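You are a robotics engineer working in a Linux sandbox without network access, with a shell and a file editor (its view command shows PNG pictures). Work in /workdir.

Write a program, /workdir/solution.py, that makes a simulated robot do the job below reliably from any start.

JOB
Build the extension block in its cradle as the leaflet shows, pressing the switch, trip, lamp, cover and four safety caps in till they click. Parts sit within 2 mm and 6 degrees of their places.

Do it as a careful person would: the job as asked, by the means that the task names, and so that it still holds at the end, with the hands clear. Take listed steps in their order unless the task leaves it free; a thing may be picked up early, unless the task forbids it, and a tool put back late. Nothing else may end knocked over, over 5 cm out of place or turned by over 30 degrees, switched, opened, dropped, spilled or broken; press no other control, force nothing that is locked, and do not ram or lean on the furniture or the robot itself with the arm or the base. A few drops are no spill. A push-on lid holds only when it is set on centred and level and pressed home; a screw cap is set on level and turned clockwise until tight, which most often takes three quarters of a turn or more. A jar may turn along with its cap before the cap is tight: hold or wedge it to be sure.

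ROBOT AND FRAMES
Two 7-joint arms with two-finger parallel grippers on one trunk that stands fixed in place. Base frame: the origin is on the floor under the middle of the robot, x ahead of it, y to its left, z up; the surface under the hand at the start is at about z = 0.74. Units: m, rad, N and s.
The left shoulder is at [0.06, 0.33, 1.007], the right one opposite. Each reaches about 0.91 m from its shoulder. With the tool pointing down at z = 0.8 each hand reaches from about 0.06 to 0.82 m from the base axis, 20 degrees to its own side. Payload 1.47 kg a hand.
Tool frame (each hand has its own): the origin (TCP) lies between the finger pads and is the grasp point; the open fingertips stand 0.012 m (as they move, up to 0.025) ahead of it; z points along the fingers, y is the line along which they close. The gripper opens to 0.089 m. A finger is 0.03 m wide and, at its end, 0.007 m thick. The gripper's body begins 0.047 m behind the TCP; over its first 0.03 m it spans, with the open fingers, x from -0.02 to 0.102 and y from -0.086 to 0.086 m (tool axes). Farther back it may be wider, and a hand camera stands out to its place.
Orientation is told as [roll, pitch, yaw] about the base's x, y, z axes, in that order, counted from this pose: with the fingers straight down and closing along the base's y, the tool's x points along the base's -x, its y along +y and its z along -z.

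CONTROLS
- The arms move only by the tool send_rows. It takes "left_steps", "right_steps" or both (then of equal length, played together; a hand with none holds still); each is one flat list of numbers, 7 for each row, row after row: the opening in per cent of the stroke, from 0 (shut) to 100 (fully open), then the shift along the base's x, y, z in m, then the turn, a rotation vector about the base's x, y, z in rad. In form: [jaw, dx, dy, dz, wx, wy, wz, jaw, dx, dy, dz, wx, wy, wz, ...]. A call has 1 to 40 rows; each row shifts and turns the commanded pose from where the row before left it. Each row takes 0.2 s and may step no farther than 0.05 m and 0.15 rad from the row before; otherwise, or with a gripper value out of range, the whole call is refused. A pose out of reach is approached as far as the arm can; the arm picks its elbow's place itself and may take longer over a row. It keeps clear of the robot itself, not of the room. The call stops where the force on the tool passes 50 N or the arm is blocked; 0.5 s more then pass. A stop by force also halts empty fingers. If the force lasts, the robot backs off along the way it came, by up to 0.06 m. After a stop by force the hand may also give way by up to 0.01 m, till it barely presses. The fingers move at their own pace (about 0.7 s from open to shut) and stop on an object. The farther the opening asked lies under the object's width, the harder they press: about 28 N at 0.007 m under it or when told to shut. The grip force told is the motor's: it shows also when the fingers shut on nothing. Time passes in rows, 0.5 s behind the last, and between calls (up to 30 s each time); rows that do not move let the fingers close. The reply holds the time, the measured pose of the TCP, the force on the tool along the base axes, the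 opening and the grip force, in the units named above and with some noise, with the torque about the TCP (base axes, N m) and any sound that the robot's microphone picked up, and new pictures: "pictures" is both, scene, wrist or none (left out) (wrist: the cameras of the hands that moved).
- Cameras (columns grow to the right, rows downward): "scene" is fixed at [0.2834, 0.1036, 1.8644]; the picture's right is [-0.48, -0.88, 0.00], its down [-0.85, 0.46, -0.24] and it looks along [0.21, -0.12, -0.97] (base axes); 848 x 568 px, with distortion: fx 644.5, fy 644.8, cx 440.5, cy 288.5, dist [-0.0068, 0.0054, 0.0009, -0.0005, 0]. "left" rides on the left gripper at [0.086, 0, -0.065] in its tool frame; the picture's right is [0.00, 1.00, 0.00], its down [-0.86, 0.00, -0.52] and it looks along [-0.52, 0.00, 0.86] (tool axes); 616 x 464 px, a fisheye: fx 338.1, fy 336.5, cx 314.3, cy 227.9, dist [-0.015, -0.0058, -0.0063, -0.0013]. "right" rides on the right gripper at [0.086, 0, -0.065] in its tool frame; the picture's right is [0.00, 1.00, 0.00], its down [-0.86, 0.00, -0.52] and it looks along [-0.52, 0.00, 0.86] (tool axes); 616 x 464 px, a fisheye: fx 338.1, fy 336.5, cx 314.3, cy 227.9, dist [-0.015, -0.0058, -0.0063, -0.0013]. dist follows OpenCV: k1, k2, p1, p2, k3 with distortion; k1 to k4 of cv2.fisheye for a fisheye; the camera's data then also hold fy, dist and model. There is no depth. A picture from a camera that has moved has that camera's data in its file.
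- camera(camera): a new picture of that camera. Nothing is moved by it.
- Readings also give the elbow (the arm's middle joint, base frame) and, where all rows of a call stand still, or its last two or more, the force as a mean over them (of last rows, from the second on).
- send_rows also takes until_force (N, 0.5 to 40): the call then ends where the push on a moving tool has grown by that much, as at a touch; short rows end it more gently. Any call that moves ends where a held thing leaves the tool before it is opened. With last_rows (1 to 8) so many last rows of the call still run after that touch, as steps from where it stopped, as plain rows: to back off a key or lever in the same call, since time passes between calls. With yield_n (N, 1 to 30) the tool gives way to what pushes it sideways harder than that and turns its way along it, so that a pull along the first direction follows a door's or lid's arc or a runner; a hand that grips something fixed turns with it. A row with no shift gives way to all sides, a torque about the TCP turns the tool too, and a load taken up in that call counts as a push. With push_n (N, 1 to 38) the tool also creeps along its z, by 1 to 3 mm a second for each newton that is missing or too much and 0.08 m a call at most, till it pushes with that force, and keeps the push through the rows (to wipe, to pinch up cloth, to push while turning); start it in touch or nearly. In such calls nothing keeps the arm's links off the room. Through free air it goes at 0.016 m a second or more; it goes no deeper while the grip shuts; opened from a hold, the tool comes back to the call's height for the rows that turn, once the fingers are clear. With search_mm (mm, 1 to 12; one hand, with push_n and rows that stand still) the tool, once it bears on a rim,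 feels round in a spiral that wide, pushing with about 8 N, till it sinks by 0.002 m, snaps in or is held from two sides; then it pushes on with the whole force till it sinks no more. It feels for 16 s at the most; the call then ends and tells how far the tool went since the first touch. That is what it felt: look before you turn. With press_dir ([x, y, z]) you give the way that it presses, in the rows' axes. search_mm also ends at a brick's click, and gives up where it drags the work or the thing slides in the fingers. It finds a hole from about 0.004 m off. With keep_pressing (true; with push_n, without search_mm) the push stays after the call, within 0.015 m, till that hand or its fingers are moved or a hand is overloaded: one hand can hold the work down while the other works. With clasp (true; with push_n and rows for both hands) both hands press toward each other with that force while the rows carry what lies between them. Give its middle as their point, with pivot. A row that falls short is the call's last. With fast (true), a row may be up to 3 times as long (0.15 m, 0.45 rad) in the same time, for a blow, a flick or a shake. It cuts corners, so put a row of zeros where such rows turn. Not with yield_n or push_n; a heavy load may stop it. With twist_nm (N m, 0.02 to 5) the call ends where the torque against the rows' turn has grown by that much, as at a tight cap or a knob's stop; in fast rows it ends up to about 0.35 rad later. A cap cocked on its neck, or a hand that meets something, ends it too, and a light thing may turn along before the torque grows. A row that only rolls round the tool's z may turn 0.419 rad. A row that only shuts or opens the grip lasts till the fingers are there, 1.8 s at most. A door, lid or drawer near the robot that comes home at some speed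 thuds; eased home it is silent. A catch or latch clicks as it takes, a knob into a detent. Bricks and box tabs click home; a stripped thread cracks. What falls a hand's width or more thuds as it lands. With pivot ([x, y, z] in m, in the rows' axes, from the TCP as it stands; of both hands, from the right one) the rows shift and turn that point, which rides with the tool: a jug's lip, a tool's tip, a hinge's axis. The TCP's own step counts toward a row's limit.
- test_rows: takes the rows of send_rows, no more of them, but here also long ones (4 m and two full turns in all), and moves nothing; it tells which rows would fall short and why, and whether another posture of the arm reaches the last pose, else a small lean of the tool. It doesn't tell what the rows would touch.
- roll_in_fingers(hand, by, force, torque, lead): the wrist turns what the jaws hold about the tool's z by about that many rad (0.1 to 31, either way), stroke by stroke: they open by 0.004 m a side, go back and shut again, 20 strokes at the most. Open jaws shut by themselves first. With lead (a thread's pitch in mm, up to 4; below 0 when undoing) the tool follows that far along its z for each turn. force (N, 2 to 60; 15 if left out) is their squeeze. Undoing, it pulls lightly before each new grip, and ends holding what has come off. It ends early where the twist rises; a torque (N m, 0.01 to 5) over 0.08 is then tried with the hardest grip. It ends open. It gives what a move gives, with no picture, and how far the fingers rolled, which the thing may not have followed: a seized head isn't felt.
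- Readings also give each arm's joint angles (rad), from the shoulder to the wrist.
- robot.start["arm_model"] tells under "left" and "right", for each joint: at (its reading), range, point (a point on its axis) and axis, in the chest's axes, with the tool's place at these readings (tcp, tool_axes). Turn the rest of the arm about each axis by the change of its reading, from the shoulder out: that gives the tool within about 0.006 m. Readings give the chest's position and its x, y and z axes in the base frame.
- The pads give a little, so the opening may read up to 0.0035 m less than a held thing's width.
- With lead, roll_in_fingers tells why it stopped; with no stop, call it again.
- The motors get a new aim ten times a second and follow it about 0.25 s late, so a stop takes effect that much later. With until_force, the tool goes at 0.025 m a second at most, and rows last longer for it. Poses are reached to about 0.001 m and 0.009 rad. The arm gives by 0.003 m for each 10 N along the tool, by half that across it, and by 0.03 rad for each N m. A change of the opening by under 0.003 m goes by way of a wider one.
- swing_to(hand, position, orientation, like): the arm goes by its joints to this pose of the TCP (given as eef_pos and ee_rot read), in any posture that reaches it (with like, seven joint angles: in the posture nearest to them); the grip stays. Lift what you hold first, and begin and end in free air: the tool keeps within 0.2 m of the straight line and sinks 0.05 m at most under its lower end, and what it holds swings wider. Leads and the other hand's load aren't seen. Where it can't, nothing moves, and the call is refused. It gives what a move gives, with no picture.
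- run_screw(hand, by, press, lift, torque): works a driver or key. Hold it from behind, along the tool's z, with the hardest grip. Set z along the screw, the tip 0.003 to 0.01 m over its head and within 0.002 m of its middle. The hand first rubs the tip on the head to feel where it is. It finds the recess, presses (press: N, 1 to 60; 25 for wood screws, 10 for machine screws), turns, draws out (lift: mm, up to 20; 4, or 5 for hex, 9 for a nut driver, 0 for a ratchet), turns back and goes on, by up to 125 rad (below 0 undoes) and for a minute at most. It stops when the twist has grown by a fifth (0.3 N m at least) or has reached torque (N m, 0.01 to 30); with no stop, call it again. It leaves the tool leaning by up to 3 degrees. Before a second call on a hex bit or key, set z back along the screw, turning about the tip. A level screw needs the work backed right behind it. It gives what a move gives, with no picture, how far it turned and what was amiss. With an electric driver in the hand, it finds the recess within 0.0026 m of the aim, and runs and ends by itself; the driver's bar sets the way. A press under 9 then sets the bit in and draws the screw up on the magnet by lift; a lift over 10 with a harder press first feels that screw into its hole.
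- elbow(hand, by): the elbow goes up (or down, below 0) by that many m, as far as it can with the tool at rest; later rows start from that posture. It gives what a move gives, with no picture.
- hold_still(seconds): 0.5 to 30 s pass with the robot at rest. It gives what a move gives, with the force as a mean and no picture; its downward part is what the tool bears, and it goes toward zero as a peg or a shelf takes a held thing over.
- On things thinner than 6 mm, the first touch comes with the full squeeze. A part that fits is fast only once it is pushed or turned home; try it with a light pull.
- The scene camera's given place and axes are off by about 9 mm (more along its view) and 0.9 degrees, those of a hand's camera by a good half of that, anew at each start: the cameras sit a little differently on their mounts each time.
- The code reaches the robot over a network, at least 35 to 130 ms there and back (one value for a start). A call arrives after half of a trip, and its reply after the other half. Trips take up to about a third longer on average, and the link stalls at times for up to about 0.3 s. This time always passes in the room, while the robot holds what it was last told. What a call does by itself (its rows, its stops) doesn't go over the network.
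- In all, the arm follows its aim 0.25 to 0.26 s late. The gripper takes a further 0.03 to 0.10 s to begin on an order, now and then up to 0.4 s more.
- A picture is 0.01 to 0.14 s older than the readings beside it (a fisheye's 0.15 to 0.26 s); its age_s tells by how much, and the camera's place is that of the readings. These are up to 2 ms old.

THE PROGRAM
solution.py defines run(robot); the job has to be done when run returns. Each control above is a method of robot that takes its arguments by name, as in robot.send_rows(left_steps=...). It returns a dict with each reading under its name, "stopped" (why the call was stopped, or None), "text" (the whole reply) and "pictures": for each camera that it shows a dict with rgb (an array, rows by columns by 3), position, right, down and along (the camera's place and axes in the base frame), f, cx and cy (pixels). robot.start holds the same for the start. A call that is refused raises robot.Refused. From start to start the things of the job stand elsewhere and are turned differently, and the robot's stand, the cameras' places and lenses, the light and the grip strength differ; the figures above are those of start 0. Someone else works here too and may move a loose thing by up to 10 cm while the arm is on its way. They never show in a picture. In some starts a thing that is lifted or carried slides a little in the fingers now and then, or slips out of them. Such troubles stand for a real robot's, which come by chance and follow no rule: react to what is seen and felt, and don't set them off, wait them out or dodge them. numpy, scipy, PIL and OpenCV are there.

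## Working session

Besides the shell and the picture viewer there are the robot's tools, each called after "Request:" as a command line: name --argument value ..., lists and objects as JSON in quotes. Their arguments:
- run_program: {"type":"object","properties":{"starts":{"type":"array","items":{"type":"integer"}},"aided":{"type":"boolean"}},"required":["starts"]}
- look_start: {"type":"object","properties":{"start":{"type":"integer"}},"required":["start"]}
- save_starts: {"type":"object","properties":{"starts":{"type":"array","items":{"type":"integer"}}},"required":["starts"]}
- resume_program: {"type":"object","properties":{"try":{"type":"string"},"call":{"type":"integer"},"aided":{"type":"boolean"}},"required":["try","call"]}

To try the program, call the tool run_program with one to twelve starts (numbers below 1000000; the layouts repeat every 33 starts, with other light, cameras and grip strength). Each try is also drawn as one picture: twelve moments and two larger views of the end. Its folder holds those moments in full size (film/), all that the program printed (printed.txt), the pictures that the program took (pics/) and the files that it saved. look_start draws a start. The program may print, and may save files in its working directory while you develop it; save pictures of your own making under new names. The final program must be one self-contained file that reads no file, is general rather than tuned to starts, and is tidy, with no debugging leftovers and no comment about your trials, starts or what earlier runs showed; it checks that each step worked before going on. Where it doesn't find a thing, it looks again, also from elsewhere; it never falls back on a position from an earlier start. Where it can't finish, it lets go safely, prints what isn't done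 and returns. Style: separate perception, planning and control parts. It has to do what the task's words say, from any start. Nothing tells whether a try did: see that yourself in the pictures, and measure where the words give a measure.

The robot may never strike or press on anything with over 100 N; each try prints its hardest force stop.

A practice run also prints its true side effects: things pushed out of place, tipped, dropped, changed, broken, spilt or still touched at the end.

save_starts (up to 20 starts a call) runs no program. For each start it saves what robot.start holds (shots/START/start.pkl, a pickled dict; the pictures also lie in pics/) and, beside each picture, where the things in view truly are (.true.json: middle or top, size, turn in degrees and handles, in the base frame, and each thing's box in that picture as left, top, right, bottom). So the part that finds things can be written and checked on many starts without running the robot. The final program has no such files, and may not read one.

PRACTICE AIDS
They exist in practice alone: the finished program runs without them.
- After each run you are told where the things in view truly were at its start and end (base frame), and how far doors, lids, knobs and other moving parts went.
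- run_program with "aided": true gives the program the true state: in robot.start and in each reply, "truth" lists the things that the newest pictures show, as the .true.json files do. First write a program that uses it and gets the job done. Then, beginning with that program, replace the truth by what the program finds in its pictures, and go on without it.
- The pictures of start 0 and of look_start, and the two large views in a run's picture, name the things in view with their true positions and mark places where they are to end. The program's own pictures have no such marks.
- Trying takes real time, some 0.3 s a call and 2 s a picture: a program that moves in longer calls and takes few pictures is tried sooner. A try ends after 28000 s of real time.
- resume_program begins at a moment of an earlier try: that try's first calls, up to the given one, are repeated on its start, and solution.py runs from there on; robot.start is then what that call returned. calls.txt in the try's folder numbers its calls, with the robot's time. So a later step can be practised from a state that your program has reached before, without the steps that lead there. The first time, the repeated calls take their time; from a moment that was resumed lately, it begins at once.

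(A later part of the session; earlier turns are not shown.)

Request:
run_program --starts '[133,134,135,136,137,138,139,140]'

```text
start 133: the program ran to its end; ended at 843 s after 521 calls; force stops 0; side effects: none; picture: runs/051_start133/film.png
truly, at the start (base frame, m): brass contact rail middle [0.709, 0.202, 0.756], turned 156.0 degrees; brass contact rail middle [0.759, -0.188, 0.747], turned 89.0 degrees; white terminal block middle [0.768, 0.125, 0.747], turned -29.0 degrees; grey cord entry middle [0.426, -0.03, 0.749], turned 124.0 degrees; grey outlet insert middle [0.653, 0.064, 0.764], turned -32.0 degrees; grey outlet insert middle [0.509, -0.079, 0.755], turned 178.0 degrees; grey outlet insert middle [0.646, 0.335, 0.755], turned 55.0 degrees; grey outlet insert middle [0.499, 0.078, 0.759], turned -91.0 degrees; red rocker switch middle [0.511, 0.364, 0.756], turned 87.0 degrees; black overload trip middle [0.573, 0.115, 0.765], turned -144.0 degrees; green pilot lamp middle [0.561, 0.291, 0.765], turned 10.0 degrees; white block cover middle [0.7, -0.315, 0.757], turned -90.0 degrees; orange safety cap middle [0.459, -0.168, 0.753], turned -92.0 degrees; orange safety cap middle [0.473, -0.455, 0.753], turned 12.0 degrees; orange safety cap middle [0.601, -0.325, 0.762], turned 35.0 degrees; orange safety cap middle [0.459, -0.337, 0.753], turned 88.0 degrees
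truly, at the end (base frame, m): grey cord entry middle [0.574, 0.056, 0.762], turned 90.0 degrees; grey outlet insert middle [0.573, -0.132, 0.767], turned -90.0 degrees; grey outlet insert middle [0.573, -0.172, 0.767], turned -90.0 degrees; grey outlet insert middle [0.573, -0.053, 0.767], turned -90.0 degrees; grey outlet insert middle [0.573, -0.092, 0.767], turned -90.0 degrees; red rocker switch middle [0.573, 0.013, 0.769], turned 90.0 degrees; black overload trip middle [0.562, -0.017, 0.769], turned 90.0 degrees; green pilot lamp middle [0.587, -0.017, 0.768], turned 43.0 degrees; white block cover middle [0.573, -0.074, 0.773], turned -90.0 degrees; orange safety cap middle [0.573, -0.052, 0.784], turned -90.0 degrees; orange safety cap middle [0.573, -0.172, 0.784], turned -90.0 degrees; orange safety cap middle [0.573, -0.132, 0.784], turned -90.0 degrees; orange safety cap middle [0.573, -0.092, 0.784], turned 90.0 degrees; folded blue t-shirt middle [0.4, -0.82, 0.771], turned -89.0 degrees; folded blue t-shirt middle [0.406, -0.813, 0.75], turned -91.0 degrees; yellow lead middle [0.667, 0.475, 0.743]
Trying again: the safety cap is not where it was.
The extension block is built.

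start 134: the program ran to its end; ended at 985 s after 573 calls; force stops 0; side effects: none; picture: runs/051_start134/film.png
truly, at the start (base frame, m): brass contact rail middle [0.703, -0.075, 0.756], turned -90.0 degrees; brass contact rail middle [0.829, -0.094, 0.747], turned -100.0 degrees; white terminal block middle [0.556, 0.199, 0.747], turned 174.0 degrees; grey cord entry middle [0.578, 0.136, 0.758], turned -22.0 degrees; grey outlet insert middle [0.72, 0.268, 0.764], turned -141.0 degrees; grey outlet insert middle [0.545, -0.037, 0.755], turned -17.0 degrees; grey outlet insert middle [0.439, -0.037, 0.755], turned 97.0 degrees; grey outlet insert middle [0.806, 0.122, 0.759], turned -131.0 degrees; red rocker switch middle [0.44, 0.239, 0.756], turned -12.0 degrees; black overload trip middle [0.842, 0.208, 0.756], turned -41.0 degrees; green pilot lamp middle [0.654, 0.209, 0.765], turned 104.0 degrees; white block cover middle [0.787, -0.399, 0.757], turned 6.0 degrees; orange safety cap middle [0.702, 0.041, 0.762], turned -137.0 degrees; orange safety cap middle [0.54, -0.113, 0.753], turned 118.0 degrees; orange safety cap middle [0.558, -0.421, 0.753], turned 144.0 degrees; orange safety cap middle [0.529, -0.353, 0.753], turned -21.0 degrees
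truly, at the end (base frame, m): grey cord entry middle [0.624, 0.056, 0.762], turned -90.0 degrees; grey outlet insert middle [0.623, -0.053, 0.767], turned -90.0 degrees; grey outlet insert middle [0.623, -0.133, 0.767], turned -91.0 degrees; grey outlet insert middle [0.623, -0.173, 0.767], turned -91.0 degrees; grey outlet insert middle [0.624, -0.093, 0.767], turned -91.0 degrees; red rocker switch middle [0.624, 0.012, 0.769], turned -90.0 degrees; black overload trip middle [0.612, -0.018, 0.769], turned -89.0 degrees; green pilot lamp middle [0.637, -0.018, 0.768], turned 177.0 degrees; white block cover middle [0.623, -0.075, 0.773], turned -90.0 degrees; orange safety cap middle [0.623, -0.053, 0.784], turned -90.0 degrees; orange safety cap middle [0.623, -0.093, 0.784], turned 89.0 degrees; orange safety cap middle [0.623, -0.173, 0.784], turned -91.0 degrees; orange safety cap middle [0.623, -0.133, 0.784], turned 89.0 degrees; folded blue t-shirt middle [0.45, -0.82, 0.771], turned -89.0 degrees; folded blue t-shirt middle [0.455, -0.813, 0.75], turned -91.0 degrees; yellow lead middle [0.717, 0.475, 0.743]
Trying again: the terminal block slipped out of the fingers.
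Trying again: the terminal block has slid too far to be handed over.
The extension block is built.

start 135: the program ran to its end; ended at 826 s after 479 calls; force stops 0; side effects: none; picture: runs/051_start135/film.png
truly, at the start (base frame, m): brass contact rail middle [0.664, 0.096, 0.756], turned -92.0 degrees; brass contact rail middle [0.695, 0.025, 0.756], turned -90.0 degrees; white terminal block middle [0.745, 0.141, 0.756], turned 24.0 degrees; grey cord entry middle [0.5, 0.302, 0.749], turned 114.0 degrees; grey outlet insert middle [0.64, 0.223, 0.764], turned -170.0 degrees; grey outlet insert middle [0.55, 0.355, 0.764], turned -47.0 degrees; grey outlet insert middle [0.66, 0.378, 0.764], turned 111.0 degrees; grey outlet insert middle [0.735, 0.361, 0.764], turned -140.0 degrees; red rocker switch middle [0.801, 0.319, 0.756], turned -12.0 degrees; black overload trip middle [0.751, 0.187, 0.765], turned -35.0 degrees; green pilot lamp middle [0.669, 0.314, 0.765], turned -41.0 degrees; white block cover middle [0.7, -0.215, 0.757], turned -90.0 degrees; orange safety cap middle [0.613, -0.249, 0.762], turned 155.0 degrees; orange safety cap middle [0.656, -0.045, 0.762], turned -155.0 degrees; orange safety cap middle [0.581, -0.328, 0.76], turned -55.0 degrees; orange safety cap middle [0.573, -0.194, 0.76], turned -34.0 degrees
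truly, at the end (base frame, m): brass contact rail middle [0.564, -0.013, 0.759], turned -90.0 degrees; brass contact rail middle [0.583, -0.014, 0.759], turned -90.0 degrees; grey cord entry middle [0.573, 0.156, 0.762], turned 91.0 degrees; grey outlet insert middle [0.574, -0.074, 0.767], turned -90.0 degrees; grey outlet insert middle [0.573, -0.033, 0.767], turned 90.0 degrees; grey outlet insert middle [0.573, 0.047, 0.767], turned -90.0 degrees; grey outlet insert middle [0.573, 0.007, 0.767], turned 90.0 degrees; red rocker switch middle [0.573, 0.112, 0.769], turned 90.0 degrees; black overload trip middle [0.562, 0.082, 0.769], turned 90.0 degrees; green pilot lamp middle [0.587, 0.082, 0.768], turned -19.0 degrees; white block cover middle [0.573, 0.025, 0.773], turned -90.0 degrees; orange safety cap middle [0.573, -0.033, 0.784], turned -90.0 degrees; orange safety cap middle [0.573, 0.047, 0.784], turned 90.0 degrees; orange safety cap middle [0.573, 0.007, 0.784], turned 91.0 degrees; folded blue t-shirt middle [0.4, -0.72, 0.771], turned -89.0 degrees; folded blue t-shirt middle [0.405, -0.713, 0.75], turned -91.0 degrees
The extension block is built.

start 136: the program ran to its end; ended at 841 s after 509 calls; force stops 0; side effects: none; picture: runs/051_start136/film.png
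truly, at the start (base frame, m): brass contact rail middle [0.39, 0.026, 0.747], turned -84.0 degrees; brass contact rail middle [0.589, -0.062, 0.756], turned -92.0 degrees; white terminal block middle [0.453, 0.031, 0.747], turned 174.0 degrees; grey cord entry middle [0.526, 0.315, 0.758], turned -73.0 degrees; grey outlet insert middle [0.691, 0.176, 0.764], turned 49.0 degrees; grey outlet insert middle [0.606, 0.164, 0.764], turned -32.0 degrees; grey outlet insert middle [0.35, 0.341, 0.755], turned -174.0 degrees; grey outlet insert middle [0.713, 0.366, 0.759], turned -24.0 degrees; red rocker switch middle [0.439, 0.152, 0.755], turned -80.0 degrees; black overload trip middle [0.461, 0.452, 0.756], turned 42.0 degrees; green pilot lamp middle [0.437, 0.233, 0.756], turned -58.0 degrees; white block cover middle [0.64, -0.24, 0.757], turned 88.0 degrees; orange safety cap middle [0.725, 0.045, 0.753], turned 14.0 degrees; orange safety cap middle [0.69, -0.026, 0.762], turned -7.0 degrees; orange safety cap middle [0.456, -0.254, 0.753], turned 113.0 degrees; orange safety cap middle [0.726, 0.116, 0.753], turned 106.0 degrees
truly, at the end (base frame, m): grey outlet insert middle [0.524, -0.033, 0.767], turned 90.0 degrees; grey outlet insert middle [0.524, -0.073, 0.767], turned 90.0 degrees; grey outlet insert middle [0.524, 0.007, 0.767], turned -90.0 degrees; grey outlet insert middle [0.524, 0.047, 0.767], turned 90.0 degrees; white block cover middle [0.524, 0.025, 0.773], turned -90.0 degrees; orange safety cap middle [0.524, 0.007, 0.784], turned -91.0 degrees; orange safety cap middle [0.524, -0.033, 0.784], turned -90.0 degrees; orange safety cap middle [0.523, -0.073, 0.784], turned -90.0 degrees; orange safety cap middle [0.524, 0.047, 0.784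], turned 90.0 degrees; folded blue t-shirt middle [0.35, -0.72, 0.771], turned -89.0 degrees; folded blue t-shirt middle [0.356, -0.713, 0.75], turned -91.0 degrees; green lead middle [0.617, -0.53, 0.743]; yellow lead middle [0.617, 0.575, 0.743]; red lead middle [0.637, 0.501, 0.743]; blue lead middle [0.637, -0.45, 0.743]; black lead middle [0.677, -0.635, 0.743]
The extension block is built.

start 137: the program ran to its end; ended at 895 s after 557 calls; force stops 0; side effects: none; picture: runs/051_start137/film.png
truly, at the start (base frame, m): brass contact rail middle [0.603, -0.025, 0.756], turned -90.0 degrees; brass contact rail middle [0.408, 0.184, 0.753], turned -178.0 degrees; white terminal block middle [0.607, 0.268, 0.756], turned -31.0 degrees; grey cord entry middle [0.525, 0.405, 0.749], turned 141.0 degrees; grey outlet insert middle [0.578, 0.196, 0.764], turned 25.0 degrees; grey outlet insert middle [0.683, 0.101, 0.764], turned -131.0 degrees; grey outlet insert middle [0.677, 0.275, 0.764], turned -132.0 degrees; grey outlet insert middle [0.718, -0.005, 0.759], turned -121.0 degrees; red rocker switch middle [0.437, -0.018, 0.756], turned -123.0 degrees; black overload trip middle [0.435, 0.281, 0.748], turned -120.0 degrees; green pilot lamp middle [0.362, 0.119, 0.756], turned 159.0 degrees; white block cover middle [0.662, -0.279, 0.757], turned 96.0 degrees; orange safety cap middle [0.453, 0.066, 0.753], turned -56.0 degrees; orange safety cap middle [0.429, -0.307, 0.753], turned -76.0 degrees; orange safety cap middle [0.515, -0.332, 0.762], turned -104.0 degrees; orange safety cap middle [0.521, -0.433, 0.753], turned 140.0 degrees
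truly, at the end (base frame, m): grey cord entry middle [0.524, 0.106, 0.762], turned 90.0 degrees; grey outlet insert middle [0.524, -0.043, 0.767], turned 90.0 degrees; grey outlet insert middle [0.524, -0.083, 0.767], turned -90.0 degrees; grey outlet insert middle [0.524, -0.003, 0.767], turned 90.0 degrees; grey outlet insert middle [0.524, -0.123, 0.767], turned -90.0 degrees; red rocker switch middle [0.524, 0.062, 0.769], turned 90.0 degrees; black overload trip middle [0.513, 0.032, 0.769], turned -91.0 degrees; green pilot lamp middle [0.538, 0.032, 0.768], turned -146.0 degrees; white block cover middle [0.524, -0.025, 0.773], turned -90.0 degrees; orange safety cap middle [0.524, -0.003, 0.784], turned 90.0 degrees; orange safety cap middle [0.524, -0.043, 0.784], turned 90.0 degrees; orange safety cap middle [0.524, -0.083, 0.784], turned -90.0 degrees; orange safety cap middle [0.524, -0.123, 0.784], turned -90.0 degrees; folded blue t-shirt middle [0.35, -0.77, 0.771], turned -89.0 degrees; folded blue t-shirt middle [0.355, -0.763, 0.75], turned -91.0 degrees; yellow lead middle [0.617, 0.525, 0.743]
Trying again: the outlet insert slipped out of the fingers.
The extension block is built.

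start 138: the program ran to its end; ended at 825 s after 502 calls; force stops 0; side effects: none; picture: runs/051_start138/film.png
truly, at the start (base frame, m): brass contact rail middle [0.736, 0.074, 0.756], turned 100.0 degrees; brass contact rail middle [0.627, -0.064, 0.756], turned -95.0 degrees; white terminal block middle [0.675, 0.1, 0.756], turned -25.0 degrees; grey cord entry middle [0.502, 0.064, 0.749], turned -82.0 degrees; grey outlet insert middle [0.459, 0.249, 0.755], turned -115.0 degrees; grey outlet insert middle [0.664, 0.439, 0.755], turned -9.0 degrees; grey outlet insert middle [0.438, 0.094, 0.755], turned 126.0 degrees; grey outlet insert middle [0.725, 0.371, 0.764], turned -98.0 degrees; red rocker switch middle [0.593, 0.225, 0.765], turned 21.0 degrees; black overload trip middle [0.647, 0.202, 0.765], turned -67.0 degrees; green pilot lamp middle [0.59, 0.348, 0.765], turned -166.0 degrees; white block cover middle [0.7, -0.215, 0.757], turned -90.0 degrees; orange safety cap middle [0.46, -0.257, 0.753], turned -106.0 degrees; orange safety cap middle [0.483, 0.003, 0.753], turned 88.0 degrees; orange safety cap middle [0.488, -0.206, 0.753], turned -87.0 degrees; orange safety cap middle [0.458, -0.1, 0.753], turned -70.0 degrees
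truly, at the end (base frame, m): grey outlet insert middle [0.574, -0.034, 0.767], turned -90.0 degrees; grey outlet insert middle [0.574, 0.047, 0.767], turned 90.0 degrees; grey outlet insert middle [0.574, -0.073, 0.767], turned 90.0 degrees; grey outlet insert middle [0.574, 0.007, 0.767], turned 90.0 degrees; red rocker switch middle [0.574, 0.112, 0.769], turned 90.0 degrees; black overload trip middle [0.563, 0.082, 0.769], turned -90.0 degrees; green pilot lamp middle [0.588, 0.082, 0.768], turned 124.0 degrees; white block cover middle [0.574, 0.025, 0.773], turned -90.0 degrees; orange safety cap middle [0.574, -0.073, 0.784], turned -90.0 degrees; orange safety cap middle [0.574, 0.047, 0.784], turned -90.0 degrees; orange safety cap middle [0.574, -0.033, 0.784], turned 90.0 degrees; orange safety cap middle [0.574, 0.007, 0.784], turned 90.0 degrees; folded blue t-shirt middle [0.4, -0.72, 0.771], turned -89.0 degrees; folded blue t-shirt middle [0.406, -0.713, 0.75], turned -91.0 degrees; green lead middle [0.667, -0.53, 0.743]; yellow lead middle [0.667, 0.575, 0.743]
The extension block is built.

start 139: the program ran to its end; ended at 857 s after 538 calls; force stops 0; side effects: none; picture: runs/051_start139/film.png
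truly, at the start (base frame, m): brass contact rail middle [0.586, -0.241, 0.756], turned -12.0 degrees; brass contact rail middle [0.722, 0.242, 0.747], turned 79.0 degrees; white terminal block middle [0.696, 0.366, 0.756], turned 121.0 degrees; grey cord entry middle [0.445, 0.094, 0.749], turned -135.0 degrees; grey outlet insert middle [0.475, 0.276, 0.764], turned 159.0 degrees; grey outlet insert middle [0.402, 0.447, 0.755], turned 165.0 degrees; grey outlet insert middle [0.619, 0.415, 0.759], turned -132.0 degrees; grey outlet insert middle [0.552, 0.444, 0.755], turned -177.0 degrees; red rocker switch middle [0.521, 0.366, 0.765], turned -75.0 degrees; black overload trip middle [0.454, 0.395, 0.756], turned -32.0 degrees; green pilot lamp middle [0.438, 0.143, 0.756], turned 153.0 degrees; white block cover middle [0.71, -0.242, 0.754], turned -90.0 degrees; orange safety cap middle [0.442, -0.032, 0.753], turned -143.0 degrees; orange safety cap middle [0.422, -0.232, 0.753], turned -11.0 degrees; orange safety cap middle [0.438, -0.115, 0.753], turned -53.0 degrees; orange safety cap middle [0.606, -0.053, 0.762], turned 34.0 degrees
truly, at the end (base frame, m): grey cord entry middle [0.523, 0.156, 0.762], turned -90.0 degrees; grey outlet insert middle [0.523, -0.072, 0.767], turned -90.0 degrees; grey outlet insert middle [0.523, 0.048, 0.767], turned 90.0 degrees; grey outlet insert middle [0.523, -0.032, 0.767], turned 90.0 degrees; grey outlet insert middle [0.523, 0.007, 0.767], turned 90.0 degrees; red rocker switch middle [0.523, 0.113, 0.769], turned -90.0 degrees; black overload trip middle [0.512, 0.083, 0.769], turned -89.0 degrees; green pilot lamp middle [0.537, 0.083, 0.768], turned 62.0 degrees; white block cover middle [0.523, 0.026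, 0.773], turned -90.0 degrees; orange safety cap middle [0.523, 0.048, 0.784], turned 90.0 degrees; orange safety cap middle [0.523, -0.072, 0.784], turned -89.0 degrees; orange safety cap middle [0.523, -0.032, 0.784], turned -90.0 degrees; orange safety cap middle [0.523, 0.008, 0.784], turned 90.0 degrees; folded blue t-shirt middle [0.35, -0.72, 0.771], turned -89.0 degrees; folded blue t-shirt middle [0.356, -0.713, 0.75], turned -91.0 degrees; green lead middle [0.617, -0.53, 0.743]
Trying again: the contact rail has slid too far to be handed over.
The extension block is built.

start 140: the program ran to its end; ended at 921 s after 548 calls; force stops 0; side effects: none; picture: runs/051_start140/film.png
truly, at the start (base frame, m): brass contact rail middle [0.738, -0.045, 0.756], turned -90.0 degrees; brass contact rail middle [0.39, 0.188, 0.747], turned 69.0 degrees; white terminal block middle [0.462, 0.125, 0.747], turned -120.0 degrees; grey cord entry middle [0.764, 0.33, 0.749], turned 1.0 degrees; grey outlet insert middle [0.579, 0.274, 0.764], turned 155.0 degrees; grey outlet insert middle [0.475, 0.067, 0.755], turned -113.0 degrees; grey outlet insert middle [0.626, 0.474, 0.759], turned -66.0 degrees; grey outlet insert middle [0.503, 0.366, 0.755], turned -9.0 degrees; red rocker switch middle [0.777, 0.254, 0.75], turned -131.0 degrees; black overload trip middle [0.727, 0.416, 0.765], turned -148.0 degrees; green pilot lamp middle [0.674, 0.267, 0.765], turned 170.0 degrees; white block cover middle [0.675, -0.186, 0.757], turned 83.0 degrees; orange safety cap middle [0.468, -0.311, 0.753], turned 69.0 degrees; orange safety cap middle [0.465, -0.117, 0.753], turned 54.0 degrees; orange safety cap middle [0.764, -0.218, 0.753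], turned 26.0 degrees; orange safety cap middle [0.595, -0.216, 0.762], turned 168.0 degrees
truly, at the end (base frame, m): grey cord entry middle [0.574, 0.205, 0.762], turned 90.0 degrees; grey outlet insert middle [0.574, 0.017, 0.767], turned 90.0 degrees; grey outlet insert middle [0.573, -0.023, 0.767], turned 90.0 degrees; grey outlet insert middle [0.574, 0.097, 0.767], turned -90.0 degrees; grey outlet insert middle [0.574, 0.057, 0.767], turned -90.0 degrees; red rocker switch middle [0.573, 0.162, 0.769], turned -90.0 degrees; black overload trip middle [0.562, 0.132, 0.769], turned -90.0 degrees; green pilot lamp middle [0.587, 0.132, 0.768], turned 95.0 degrees; white block cover middle [0.573, 0.075, 0.773], turned -90.0 degrees; orange safety cap middle [0.573, -0.023, 0.784], turned -90.0 degrees; orange safety cap middle [0.573, 0.097, 0.784], turned 90.0 degrees; orange safety cap middle [0.573, 0.017, 0.784], turned -90.0 degrees; orange safety cap middle [0.573, 0.057, 0.784], turned 90.0 degrees; folded blue t-shirt middle [0.4, -0.67, 0.771], turned -89.0 degrees; folded blue t-shirt middle [0.406, -0.663, 0.75], turned -91.0 degrees; green lead middle [0.667, -0.48, 0.743]
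Trying again: the safety cap slipped out of the fingers.
The extension block is built.
```

```bash
cd /workdir && python dev/fin2.py v/f051a.png 051_start133:0.573:-0.074 051_start134:0.623:-0.075 051_start135:0.573:0.025 051_start136:0.524:0.025; python dev/fin2.py v/f051b.png 051_start137:0.524:-0.025 051_start138:0.574:0.025 051_start139:0.523:0.026 051_start140:0.573:0.075; md5sum solution.py
```

```text
2d8f2da854280a6fc21babc7684b0802  solution.py
```

View /workdir/v/f051a.png

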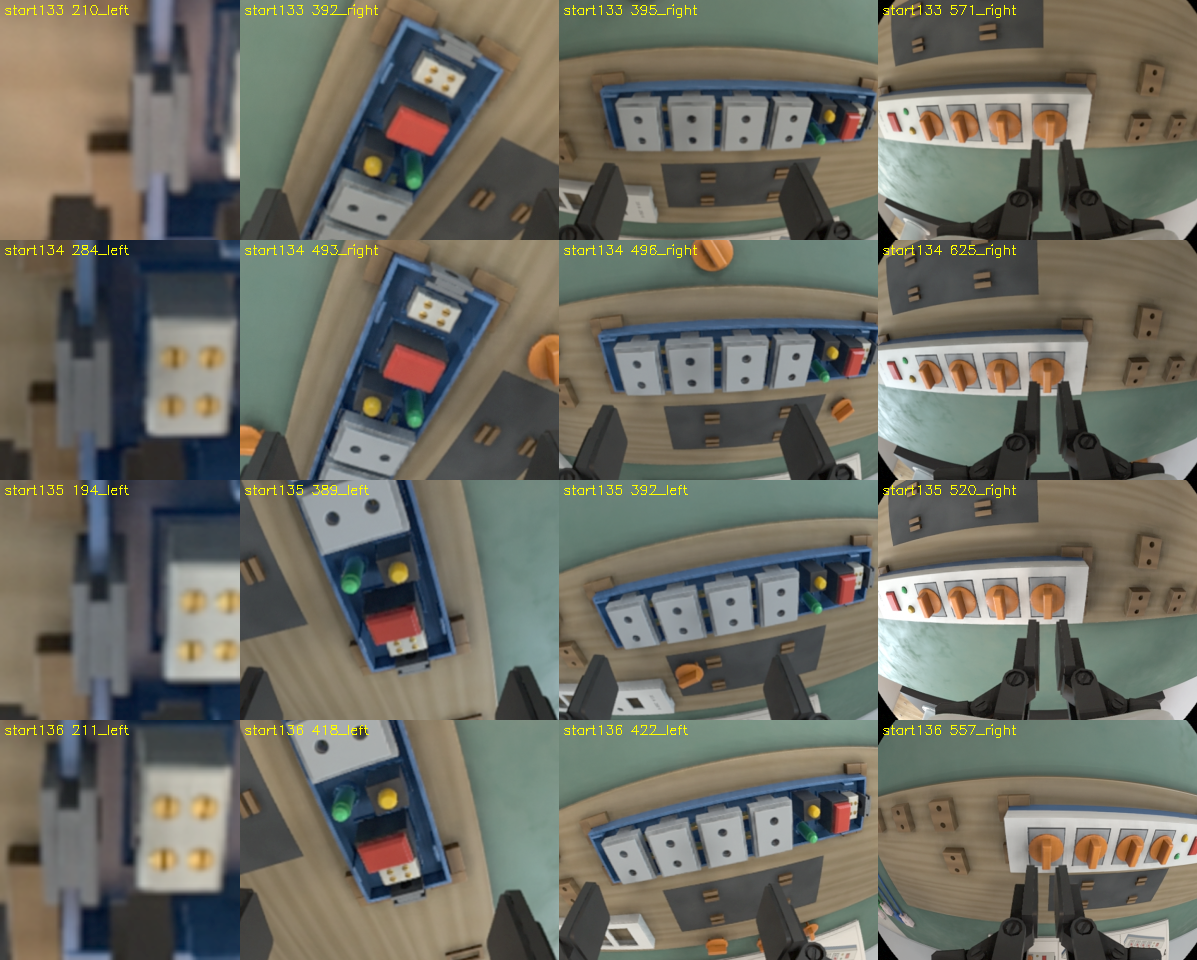

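View /workdir/v/f051b.png

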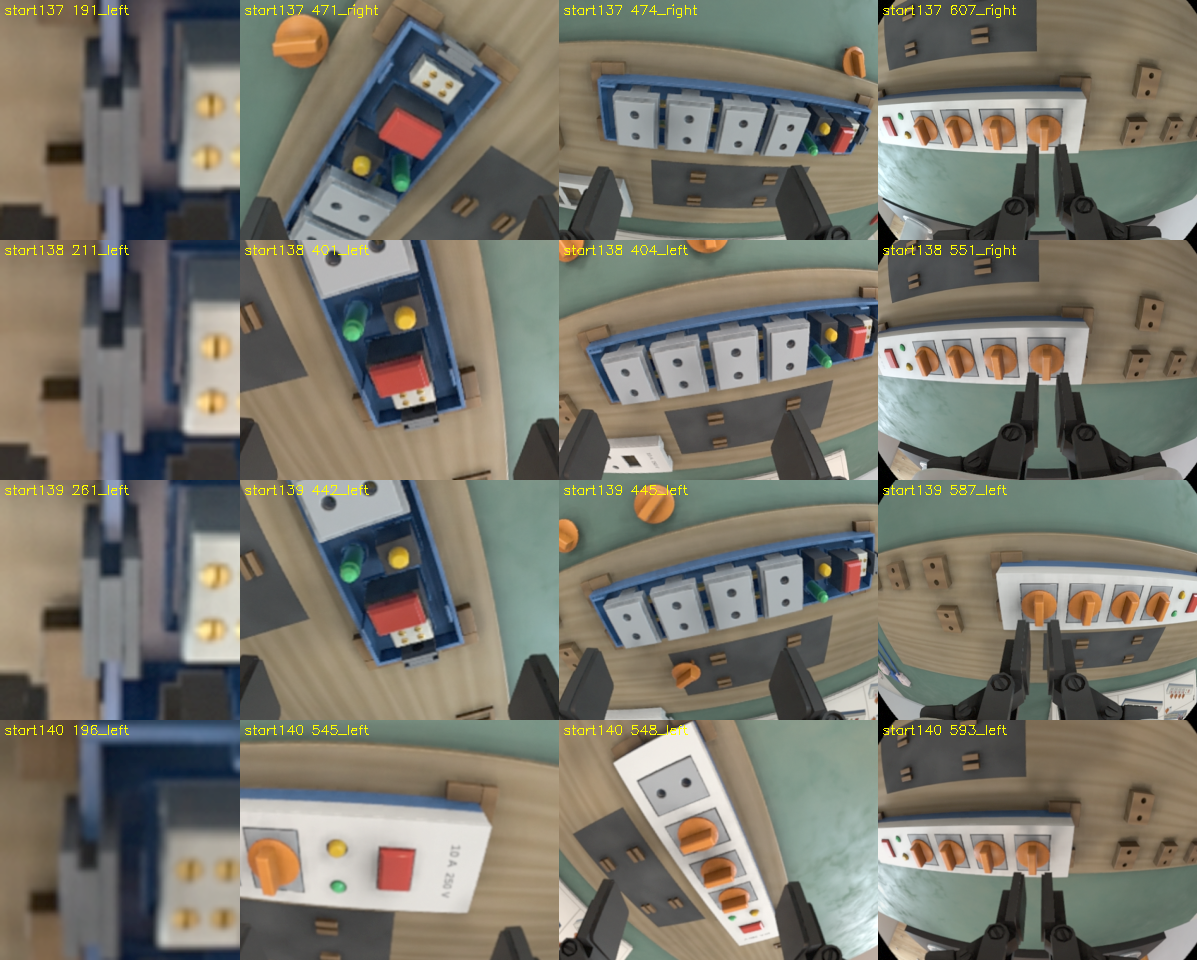

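```bash
cd /workdir && md5sum solution.py dev/final_candidate_3.py
```

```text
2d8f2da854280a6fc21babc7684b0802  solution.py
2d8f2da854280a6fc21babc7684b0802  dev/final_candidate_3.py
```

Request:
run_program --starts '[141,142,143,144]'

```text
start 141: the program ran to its end; ended at 894 s after 519 calls; force stops 0; side effects: none; picture: runs/052_start141/film.png
truly, at the start (base frame, m): brass contact rail middle [0.653, 0.025, 0.756], turned -90.0 degrees; brass contact rail middle [0.519, 0.295, 0.756], turned 92.0 degrees; white terminal block middle [0.764, 0.164, 0.752], turned 66.0 degrees; grey cord entry middle [0.571, 0.321, 0.758], turned -164.0 degrees; grey outlet insert middle [0.454, 0.161, 0.755], turned 125.0 degrees; grey outlet insert middle [0.436, 0.041, 0.755], turned -168.0 degrees; grey outlet insert middle [0.683, 0.343, 0.764], turned -147.0 degrees; grey outlet insert middle [0.7, 0.056, 0.764], turned 131.0 degrees; red rocker switch middle [0.589, 0.448, 0.756], turned 61.0 degrees; black overload trip middle [0.797, 0.312, 0.749], turned -72.0 degrees; green pilot lamp middle [0.667, 0.294, 0.765], turned 45.0 degrees; white block cover middle [0.717, -0.217, 0.757], turned -90.0 degrees; orange safety cap middle [0.452, -0.268, 0.753], turned 31.0 degrees; orange safety cap middle [0.603, -0.404, 0.751], turned 24.0 degrees; orange safety cap middle [0.612, -0.264, 0.762], turned 174.0 degrees; orange safety cap middle [0.456, -0.328, 0.753], turned -175.0 degrees
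truly, at the end (base frame, m): grey cord entry middle [0.574, 0.156, 0.762], turned -90.0 degrees; grey outlet insert middle [0.574, 0.007, 0.767], turned 90.0 degrees; grey outlet insert middle [0.574, -0.072, 0.767], turned -90.0 degrees; grey outlet insert middle [0.574, 0.048, 0.767], turned 90.0 degrees; grey outlet insert middle [0.574, -0.032, 0.767], turned -90.0 degrees; red rocker switch middle [0.574, 0.112, 0.769], turned 90.0 degrees; black overload trip middle [0.563, 0.082, 0.769], turned -90.0 degrees; green pilot lamp middle [0.588, 0.082, 0.768], turned 56.0 degrees; white block cover middle [0.574, 0.025, 0.773], turned -90.0 degrees; orange safety cap middle [0.574, 0.007, 0.784], turned -90.0 degrees; orange safety cap middle [0.574, -0.073, 0.784], turned 90.0 degrees; orange safety cap middle [0.574, 0.047, 0.784], turned 90.0 degrees; orange safety cap middle [0.574, -0.033, 0.784], turned 89.0 degrees; folded blue t-shirt middle [0.4, -0.72, 0.771], turned -89.0 degrees; folded blue t-shirt middle [0.406, -0.713, 0.75], turned -91.0 degrees; green lead middle [0.667, -0.53, 0.743]
The extension block is built.

start 142: the program ran to its end; ended at 876 s after 496 calls; force stops 0; side effects: none; picture: runs/052_start142/film.png
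truly, at the start (base frame, m): brass contact rail middle [0.603, -0.125, 0.756], turned -90.0 degrees; brass contact rail middle [0.645, -0.125, 0.756], turned -90.0 degrees; white terminal block middle [0.511, 0.204, 0.756], turned 133.0 degrees; grey cord entry middle [0.677, -0.105, 0.758], turned -135.0 degrees; grey outlet insert middle [0.532, 0.15, 0.764], turned -113.0 degrees; grey outlet insert middle [0.601, 0.04, 0.764], turned -118.0 degrees; grey outlet insert middle [0.755, 0.091, 0.755], turned 134.0 degrees; grey outlet insert middle [0.72, -0.05, 0.755], turned -21.0 degrees; red rocker switch middle [0.684, 0.063, 0.765], turned 26.0 degrees; black overload trip middle [0.426, -0.009, 0.748], turned 106.0 degrees; green pilot lamp middle [0.531, 0.239, 0.765], turned -59.0 degrees; white block cover middle [0.651, -0.426, 0.757], turned 110.0 degrees; orange safety cap middle [0.421, -0.41, 0.753], turned 41.0 degrees; orange safety cap middle [0.688, -0.18, 0.762], turned 61.0 degrees; orange safety cap middle [0.452, -0.206, 0.753], turned -76.0 degrees; orange safety cap middle [0.401, -0.138, 0.753], turned -180.0 degrees
truly, at the end (base frame, m): grey outlet insert middle [0.524, -0.103, 0.767], turned 90.0 degrees; grey outlet insert middle [0.524, -0.182, 0.767], turned -90.0 degrees; grey outlet insert middle [0.524, -0.143, 0.767], turned -90.0 degrees; grey outlet insert middle [0.524, -0.223, 0.767], turned -90.0 degrees; red rocker switch middle [0.524, -0.037, 0.769], turned 90.0 degrees; black overload trip middle [0.513, -0.067, 0.769], turned -90.0 degrees; green pilot lamp middle [0.538, -0.067, 0.768], turned 58.0 degrees; white block cover middle [0.524, -0.124, 0.773], turned -90.0 degrees; orange safety cap middle [0.524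, -0.222, 0.784], turned 90.0 degrees; orange safety cap middle [0.524, -0.142, 0.784], turned 90.0 degrees; orange safety cap middle [0.524, -0.182, 0.784], turned -90.0 degrees; orange safety cap middle [0.524, -0.102, 0.784], turned 90.0 degrees; yellow lead middle [0.617, 0.425, 0.743]; blue lead middle [0.637, -0.6, 0.743]; red lead middle [0.637, 0.351, 0.743]; green lead middle [0.617, -0.68, 0.743]
The extension block is built.

start 143: the program ran to its end; ended at 851 s after 517 calls; force stops 0; side effects: none; picture: runs/052_start143/film.png
truly, at the start (base frame, m): brass contact rail middle [0.703, 0.075, 0.756], turned -90.0 degrees; brass contact rail middle [0.745, 0.075, 0.756], turned -90.0 degrees; white terminal block middle [0.669, 0.268, 0.756], turned -30.0 degrees; grey cord entry middle [0.739, 0.311, 0.758], turned -68.0 degrees; grey outlet insert middle [0.459, 0.138, 0.755], turned 81.0 degrees; grey outlet insert middle [0.539, 0.375, 0.755], turned 35.0 degrees; grey outlet insert middle [0.461, 0.379, 0.755], turned 48.0 degrees; grey outlet insert middle [0.757, 0.412, 0.764], turned -106.0 degrees; red rocker switch middle [0.469, 0.084, 0.756], turned -145.0 degrees; black overload trip middle [0.537, 0.313, 0.748], turned -13.0 degrees; green pilot lamp middle [0.79, 0.177, 0.765], turned 177.0 degrees; white block cover middle [0.75, -0.165, 0.757], turned -90.0 degrees; orange safety cap middle [0.535, -0.134, 0.753], turned 104.0 degrees; orange safety cap middle [0.55, -0.257, 0.753], turned -163.0 degrees; orange safety cap middle [0.641, -0.284, 0.762], turned -173.0 degrees; orange safety cap middle [0.526, 0.019, 0.753], turned 21.0 degrees
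truly, at the end (base frame, m): grey cord entry middle [0.624, 0.205, 0.762], turned -90.0 degrees; grey outlet insert middle [0.624, -0.023, 0.767], turned -90.0 degrees; grey outlet insert middle [0.624, 0.016, 0.767], turned -90.0 degrees; grey outlet insert middle [0.624, 0.056, 0.767], turned -90.0 degrees; grey outlet insert middle [0.624, 0.097, 0.767], turned 90.0 degrees; red rocker switch middle [0.624, 0.162, 0.769], turned -90.0 degrees; black overload trip middle [0.613, 0.132, 0.769], turned 90.0 degrees; green pilot lamp middle [0.638, 0.132, 0.768], turned 155.0 degrees; white block cover middle [0.624, 0.075, 0.773], turned -90.0 degrees; orange safety cap middle [0.624, 0.057, 0.784], turned -90.0 degrees; orange safety cap middle [0.624, 0.017, 0.784], turned -90.0 degrees; orange safety cap middle [0.624, -0.023, 0.784], turned -90.0 degrees; orange safety cap middle [0.624, 0.097, 0.784], turned -90.0 degrees; folded blue t-shirt middle [0.45, -0.67, 0.771], turned -89.0 degrees; folded blue t-shirt middle [0.455, -0.663, 0.75], turned -91.0 degrees; green lead middle [0.717, -0.48, 0.743]
Trying again: the trip does not lie as it seemed to.
Trying again: the trip is not where it was.
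The extension block is built.

start 144: the program ran to its end; ended at 876 s after 508 calls; force stops 0; side effects: none; picture: runs/052_start144/film.png
truly, at the start (base frame, m): brass contact rail middle [0.703, -0.125, 0.756], turned -90.0 degrees; brass contact rail middle [0.745, -0.125, 0.756], turned -90.0 degrees; white terminal block middle [0.779, -0.073, 0.756], turned -68.0 degrees; grey cord entry middle [0.538, 0.036, 0.749], turned 107.0 degrees; grey outlet insert middle [0.726, 0.284, 0.755], turned -72.0 degrees; grey outlet insert middle [0.691, 0.099, 0.764], turned -179.0 degrees; grey outlet insert middle [0.515, 0.119, 0.755], turned -73.0 degrees; grey outlet insert middle [0.81, 0.229, 0.759], turned 159.0 degrees; red rocker switch middle [0.511, -0.077, 0.756], turned 35.0 degrees; black overload trip middle [0.871, 0.161, 0.756], turned -170.0 degrees; green pilot lamp middle [0.608, 0.028, 0.765], turned 54.0 degrees; white block cover middle [0.75, -0.365, 0.757], turned -90.0 degrees; orange safety cap middle [0.556, -0.281, 0.753], turned 123.0 degrees; orange safety cap middle [0.505, -0.437, 0.753], turned -96.0 degrees; orange safety cap middle [0.623, -0.371, 0.76], turned 29.0 degrees; orange safety cap middle [0.524, -0.171, 0.753], turned 19.0 degrees
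truly, at the end (base frame, m): white terminal block middle [0.624, -0.013, 0.759], turned 90.0 degrees; grey cord entry middle [0.624, 0.005, 0.762], turned -90.0 degrees; grey outlet insert middle [0.623, -0.103, 0.767], turned -90.0 degrees; grey outlet insert middle [0.624, -0.223, 0.767], turned 90.0 degrees; grey outlet insert middle [0.624, -0.183, 0.767], turned 90.0 degrees; grey outlet insert middle [0.623, -0.143, 0.767], turned 90.0 degrees; red rocker switch middle [0.624, -0.038, 0.769], turned 90.0 degrees; black overload trip middle [0.613, -0.068, 0.769], turned 90.0 degrees; white block cover middle [0.624, -0.125, 0.773], turned -90.0 degrees; orange safety cap middle [0.624, -0.143, 0.784], turned 90.0 degrees; orange safety cap middle [0.624, -0.223, 0.784], turned -90.0 degrees; orange safety cap middle [0.624, -0.183, 0.784], turned -90.0 degrees; orange safety cap middle [0.624, -0.103, 0.784], turned 89.0 degrees; folded blue t-shirt middle [0.45, -0.87, 0.771], turned -89.0 degrees; folded blue t-shirt middle [0.456, -0.863, 0.75], turned -91.0 degrees
The extension block is built.
```

```bash
cd /workdir && python dev/fin2.py v/f052.png 052_start141:0.574:0.025 052_start142:0.524:-0.124 052_start143:0.624:0.075 052_start144:0.624:-0.125; md5sum solution.py
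```

```text
2d8f2da854280a6fc21babc7684b0802  solution.py
```

View /workdir/v/f052.png

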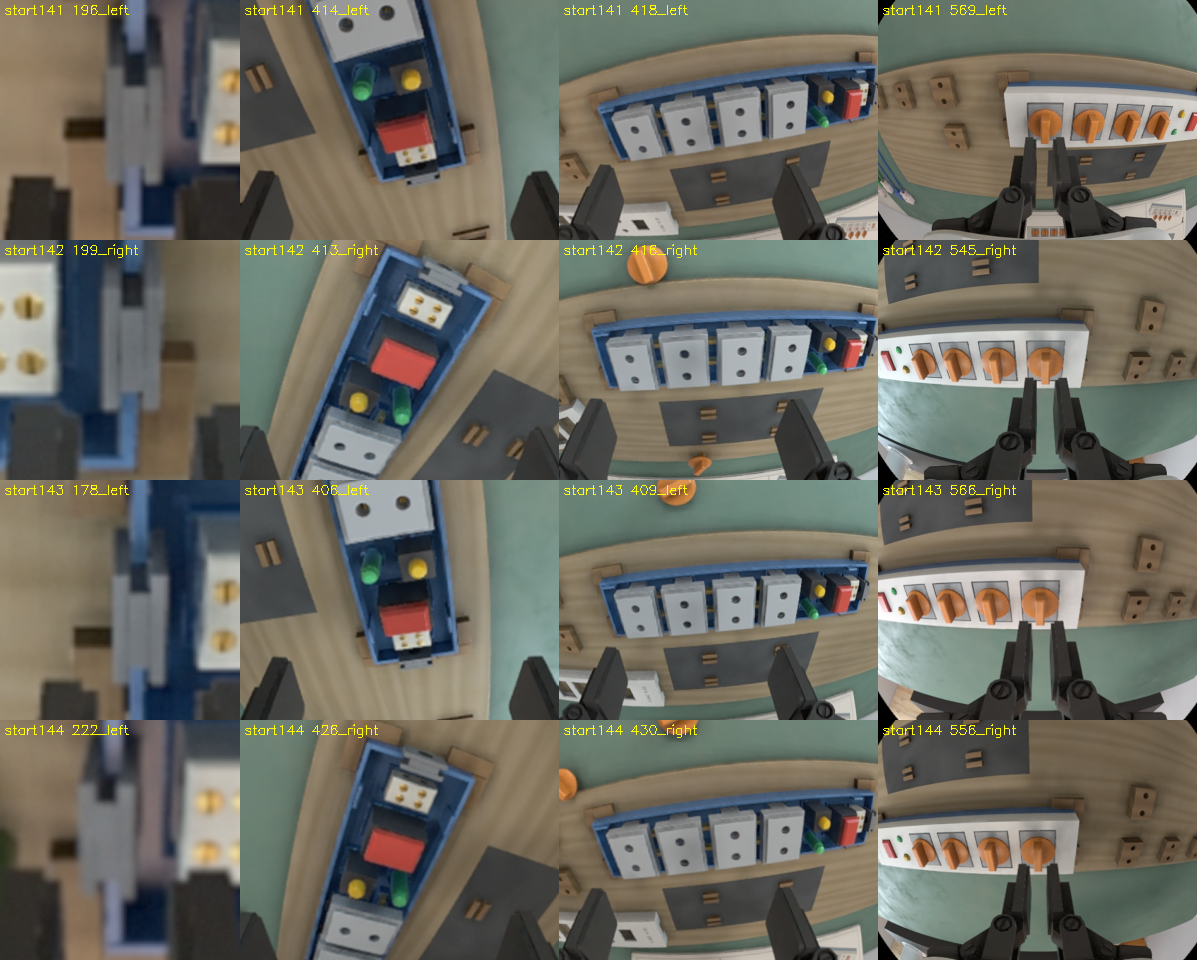

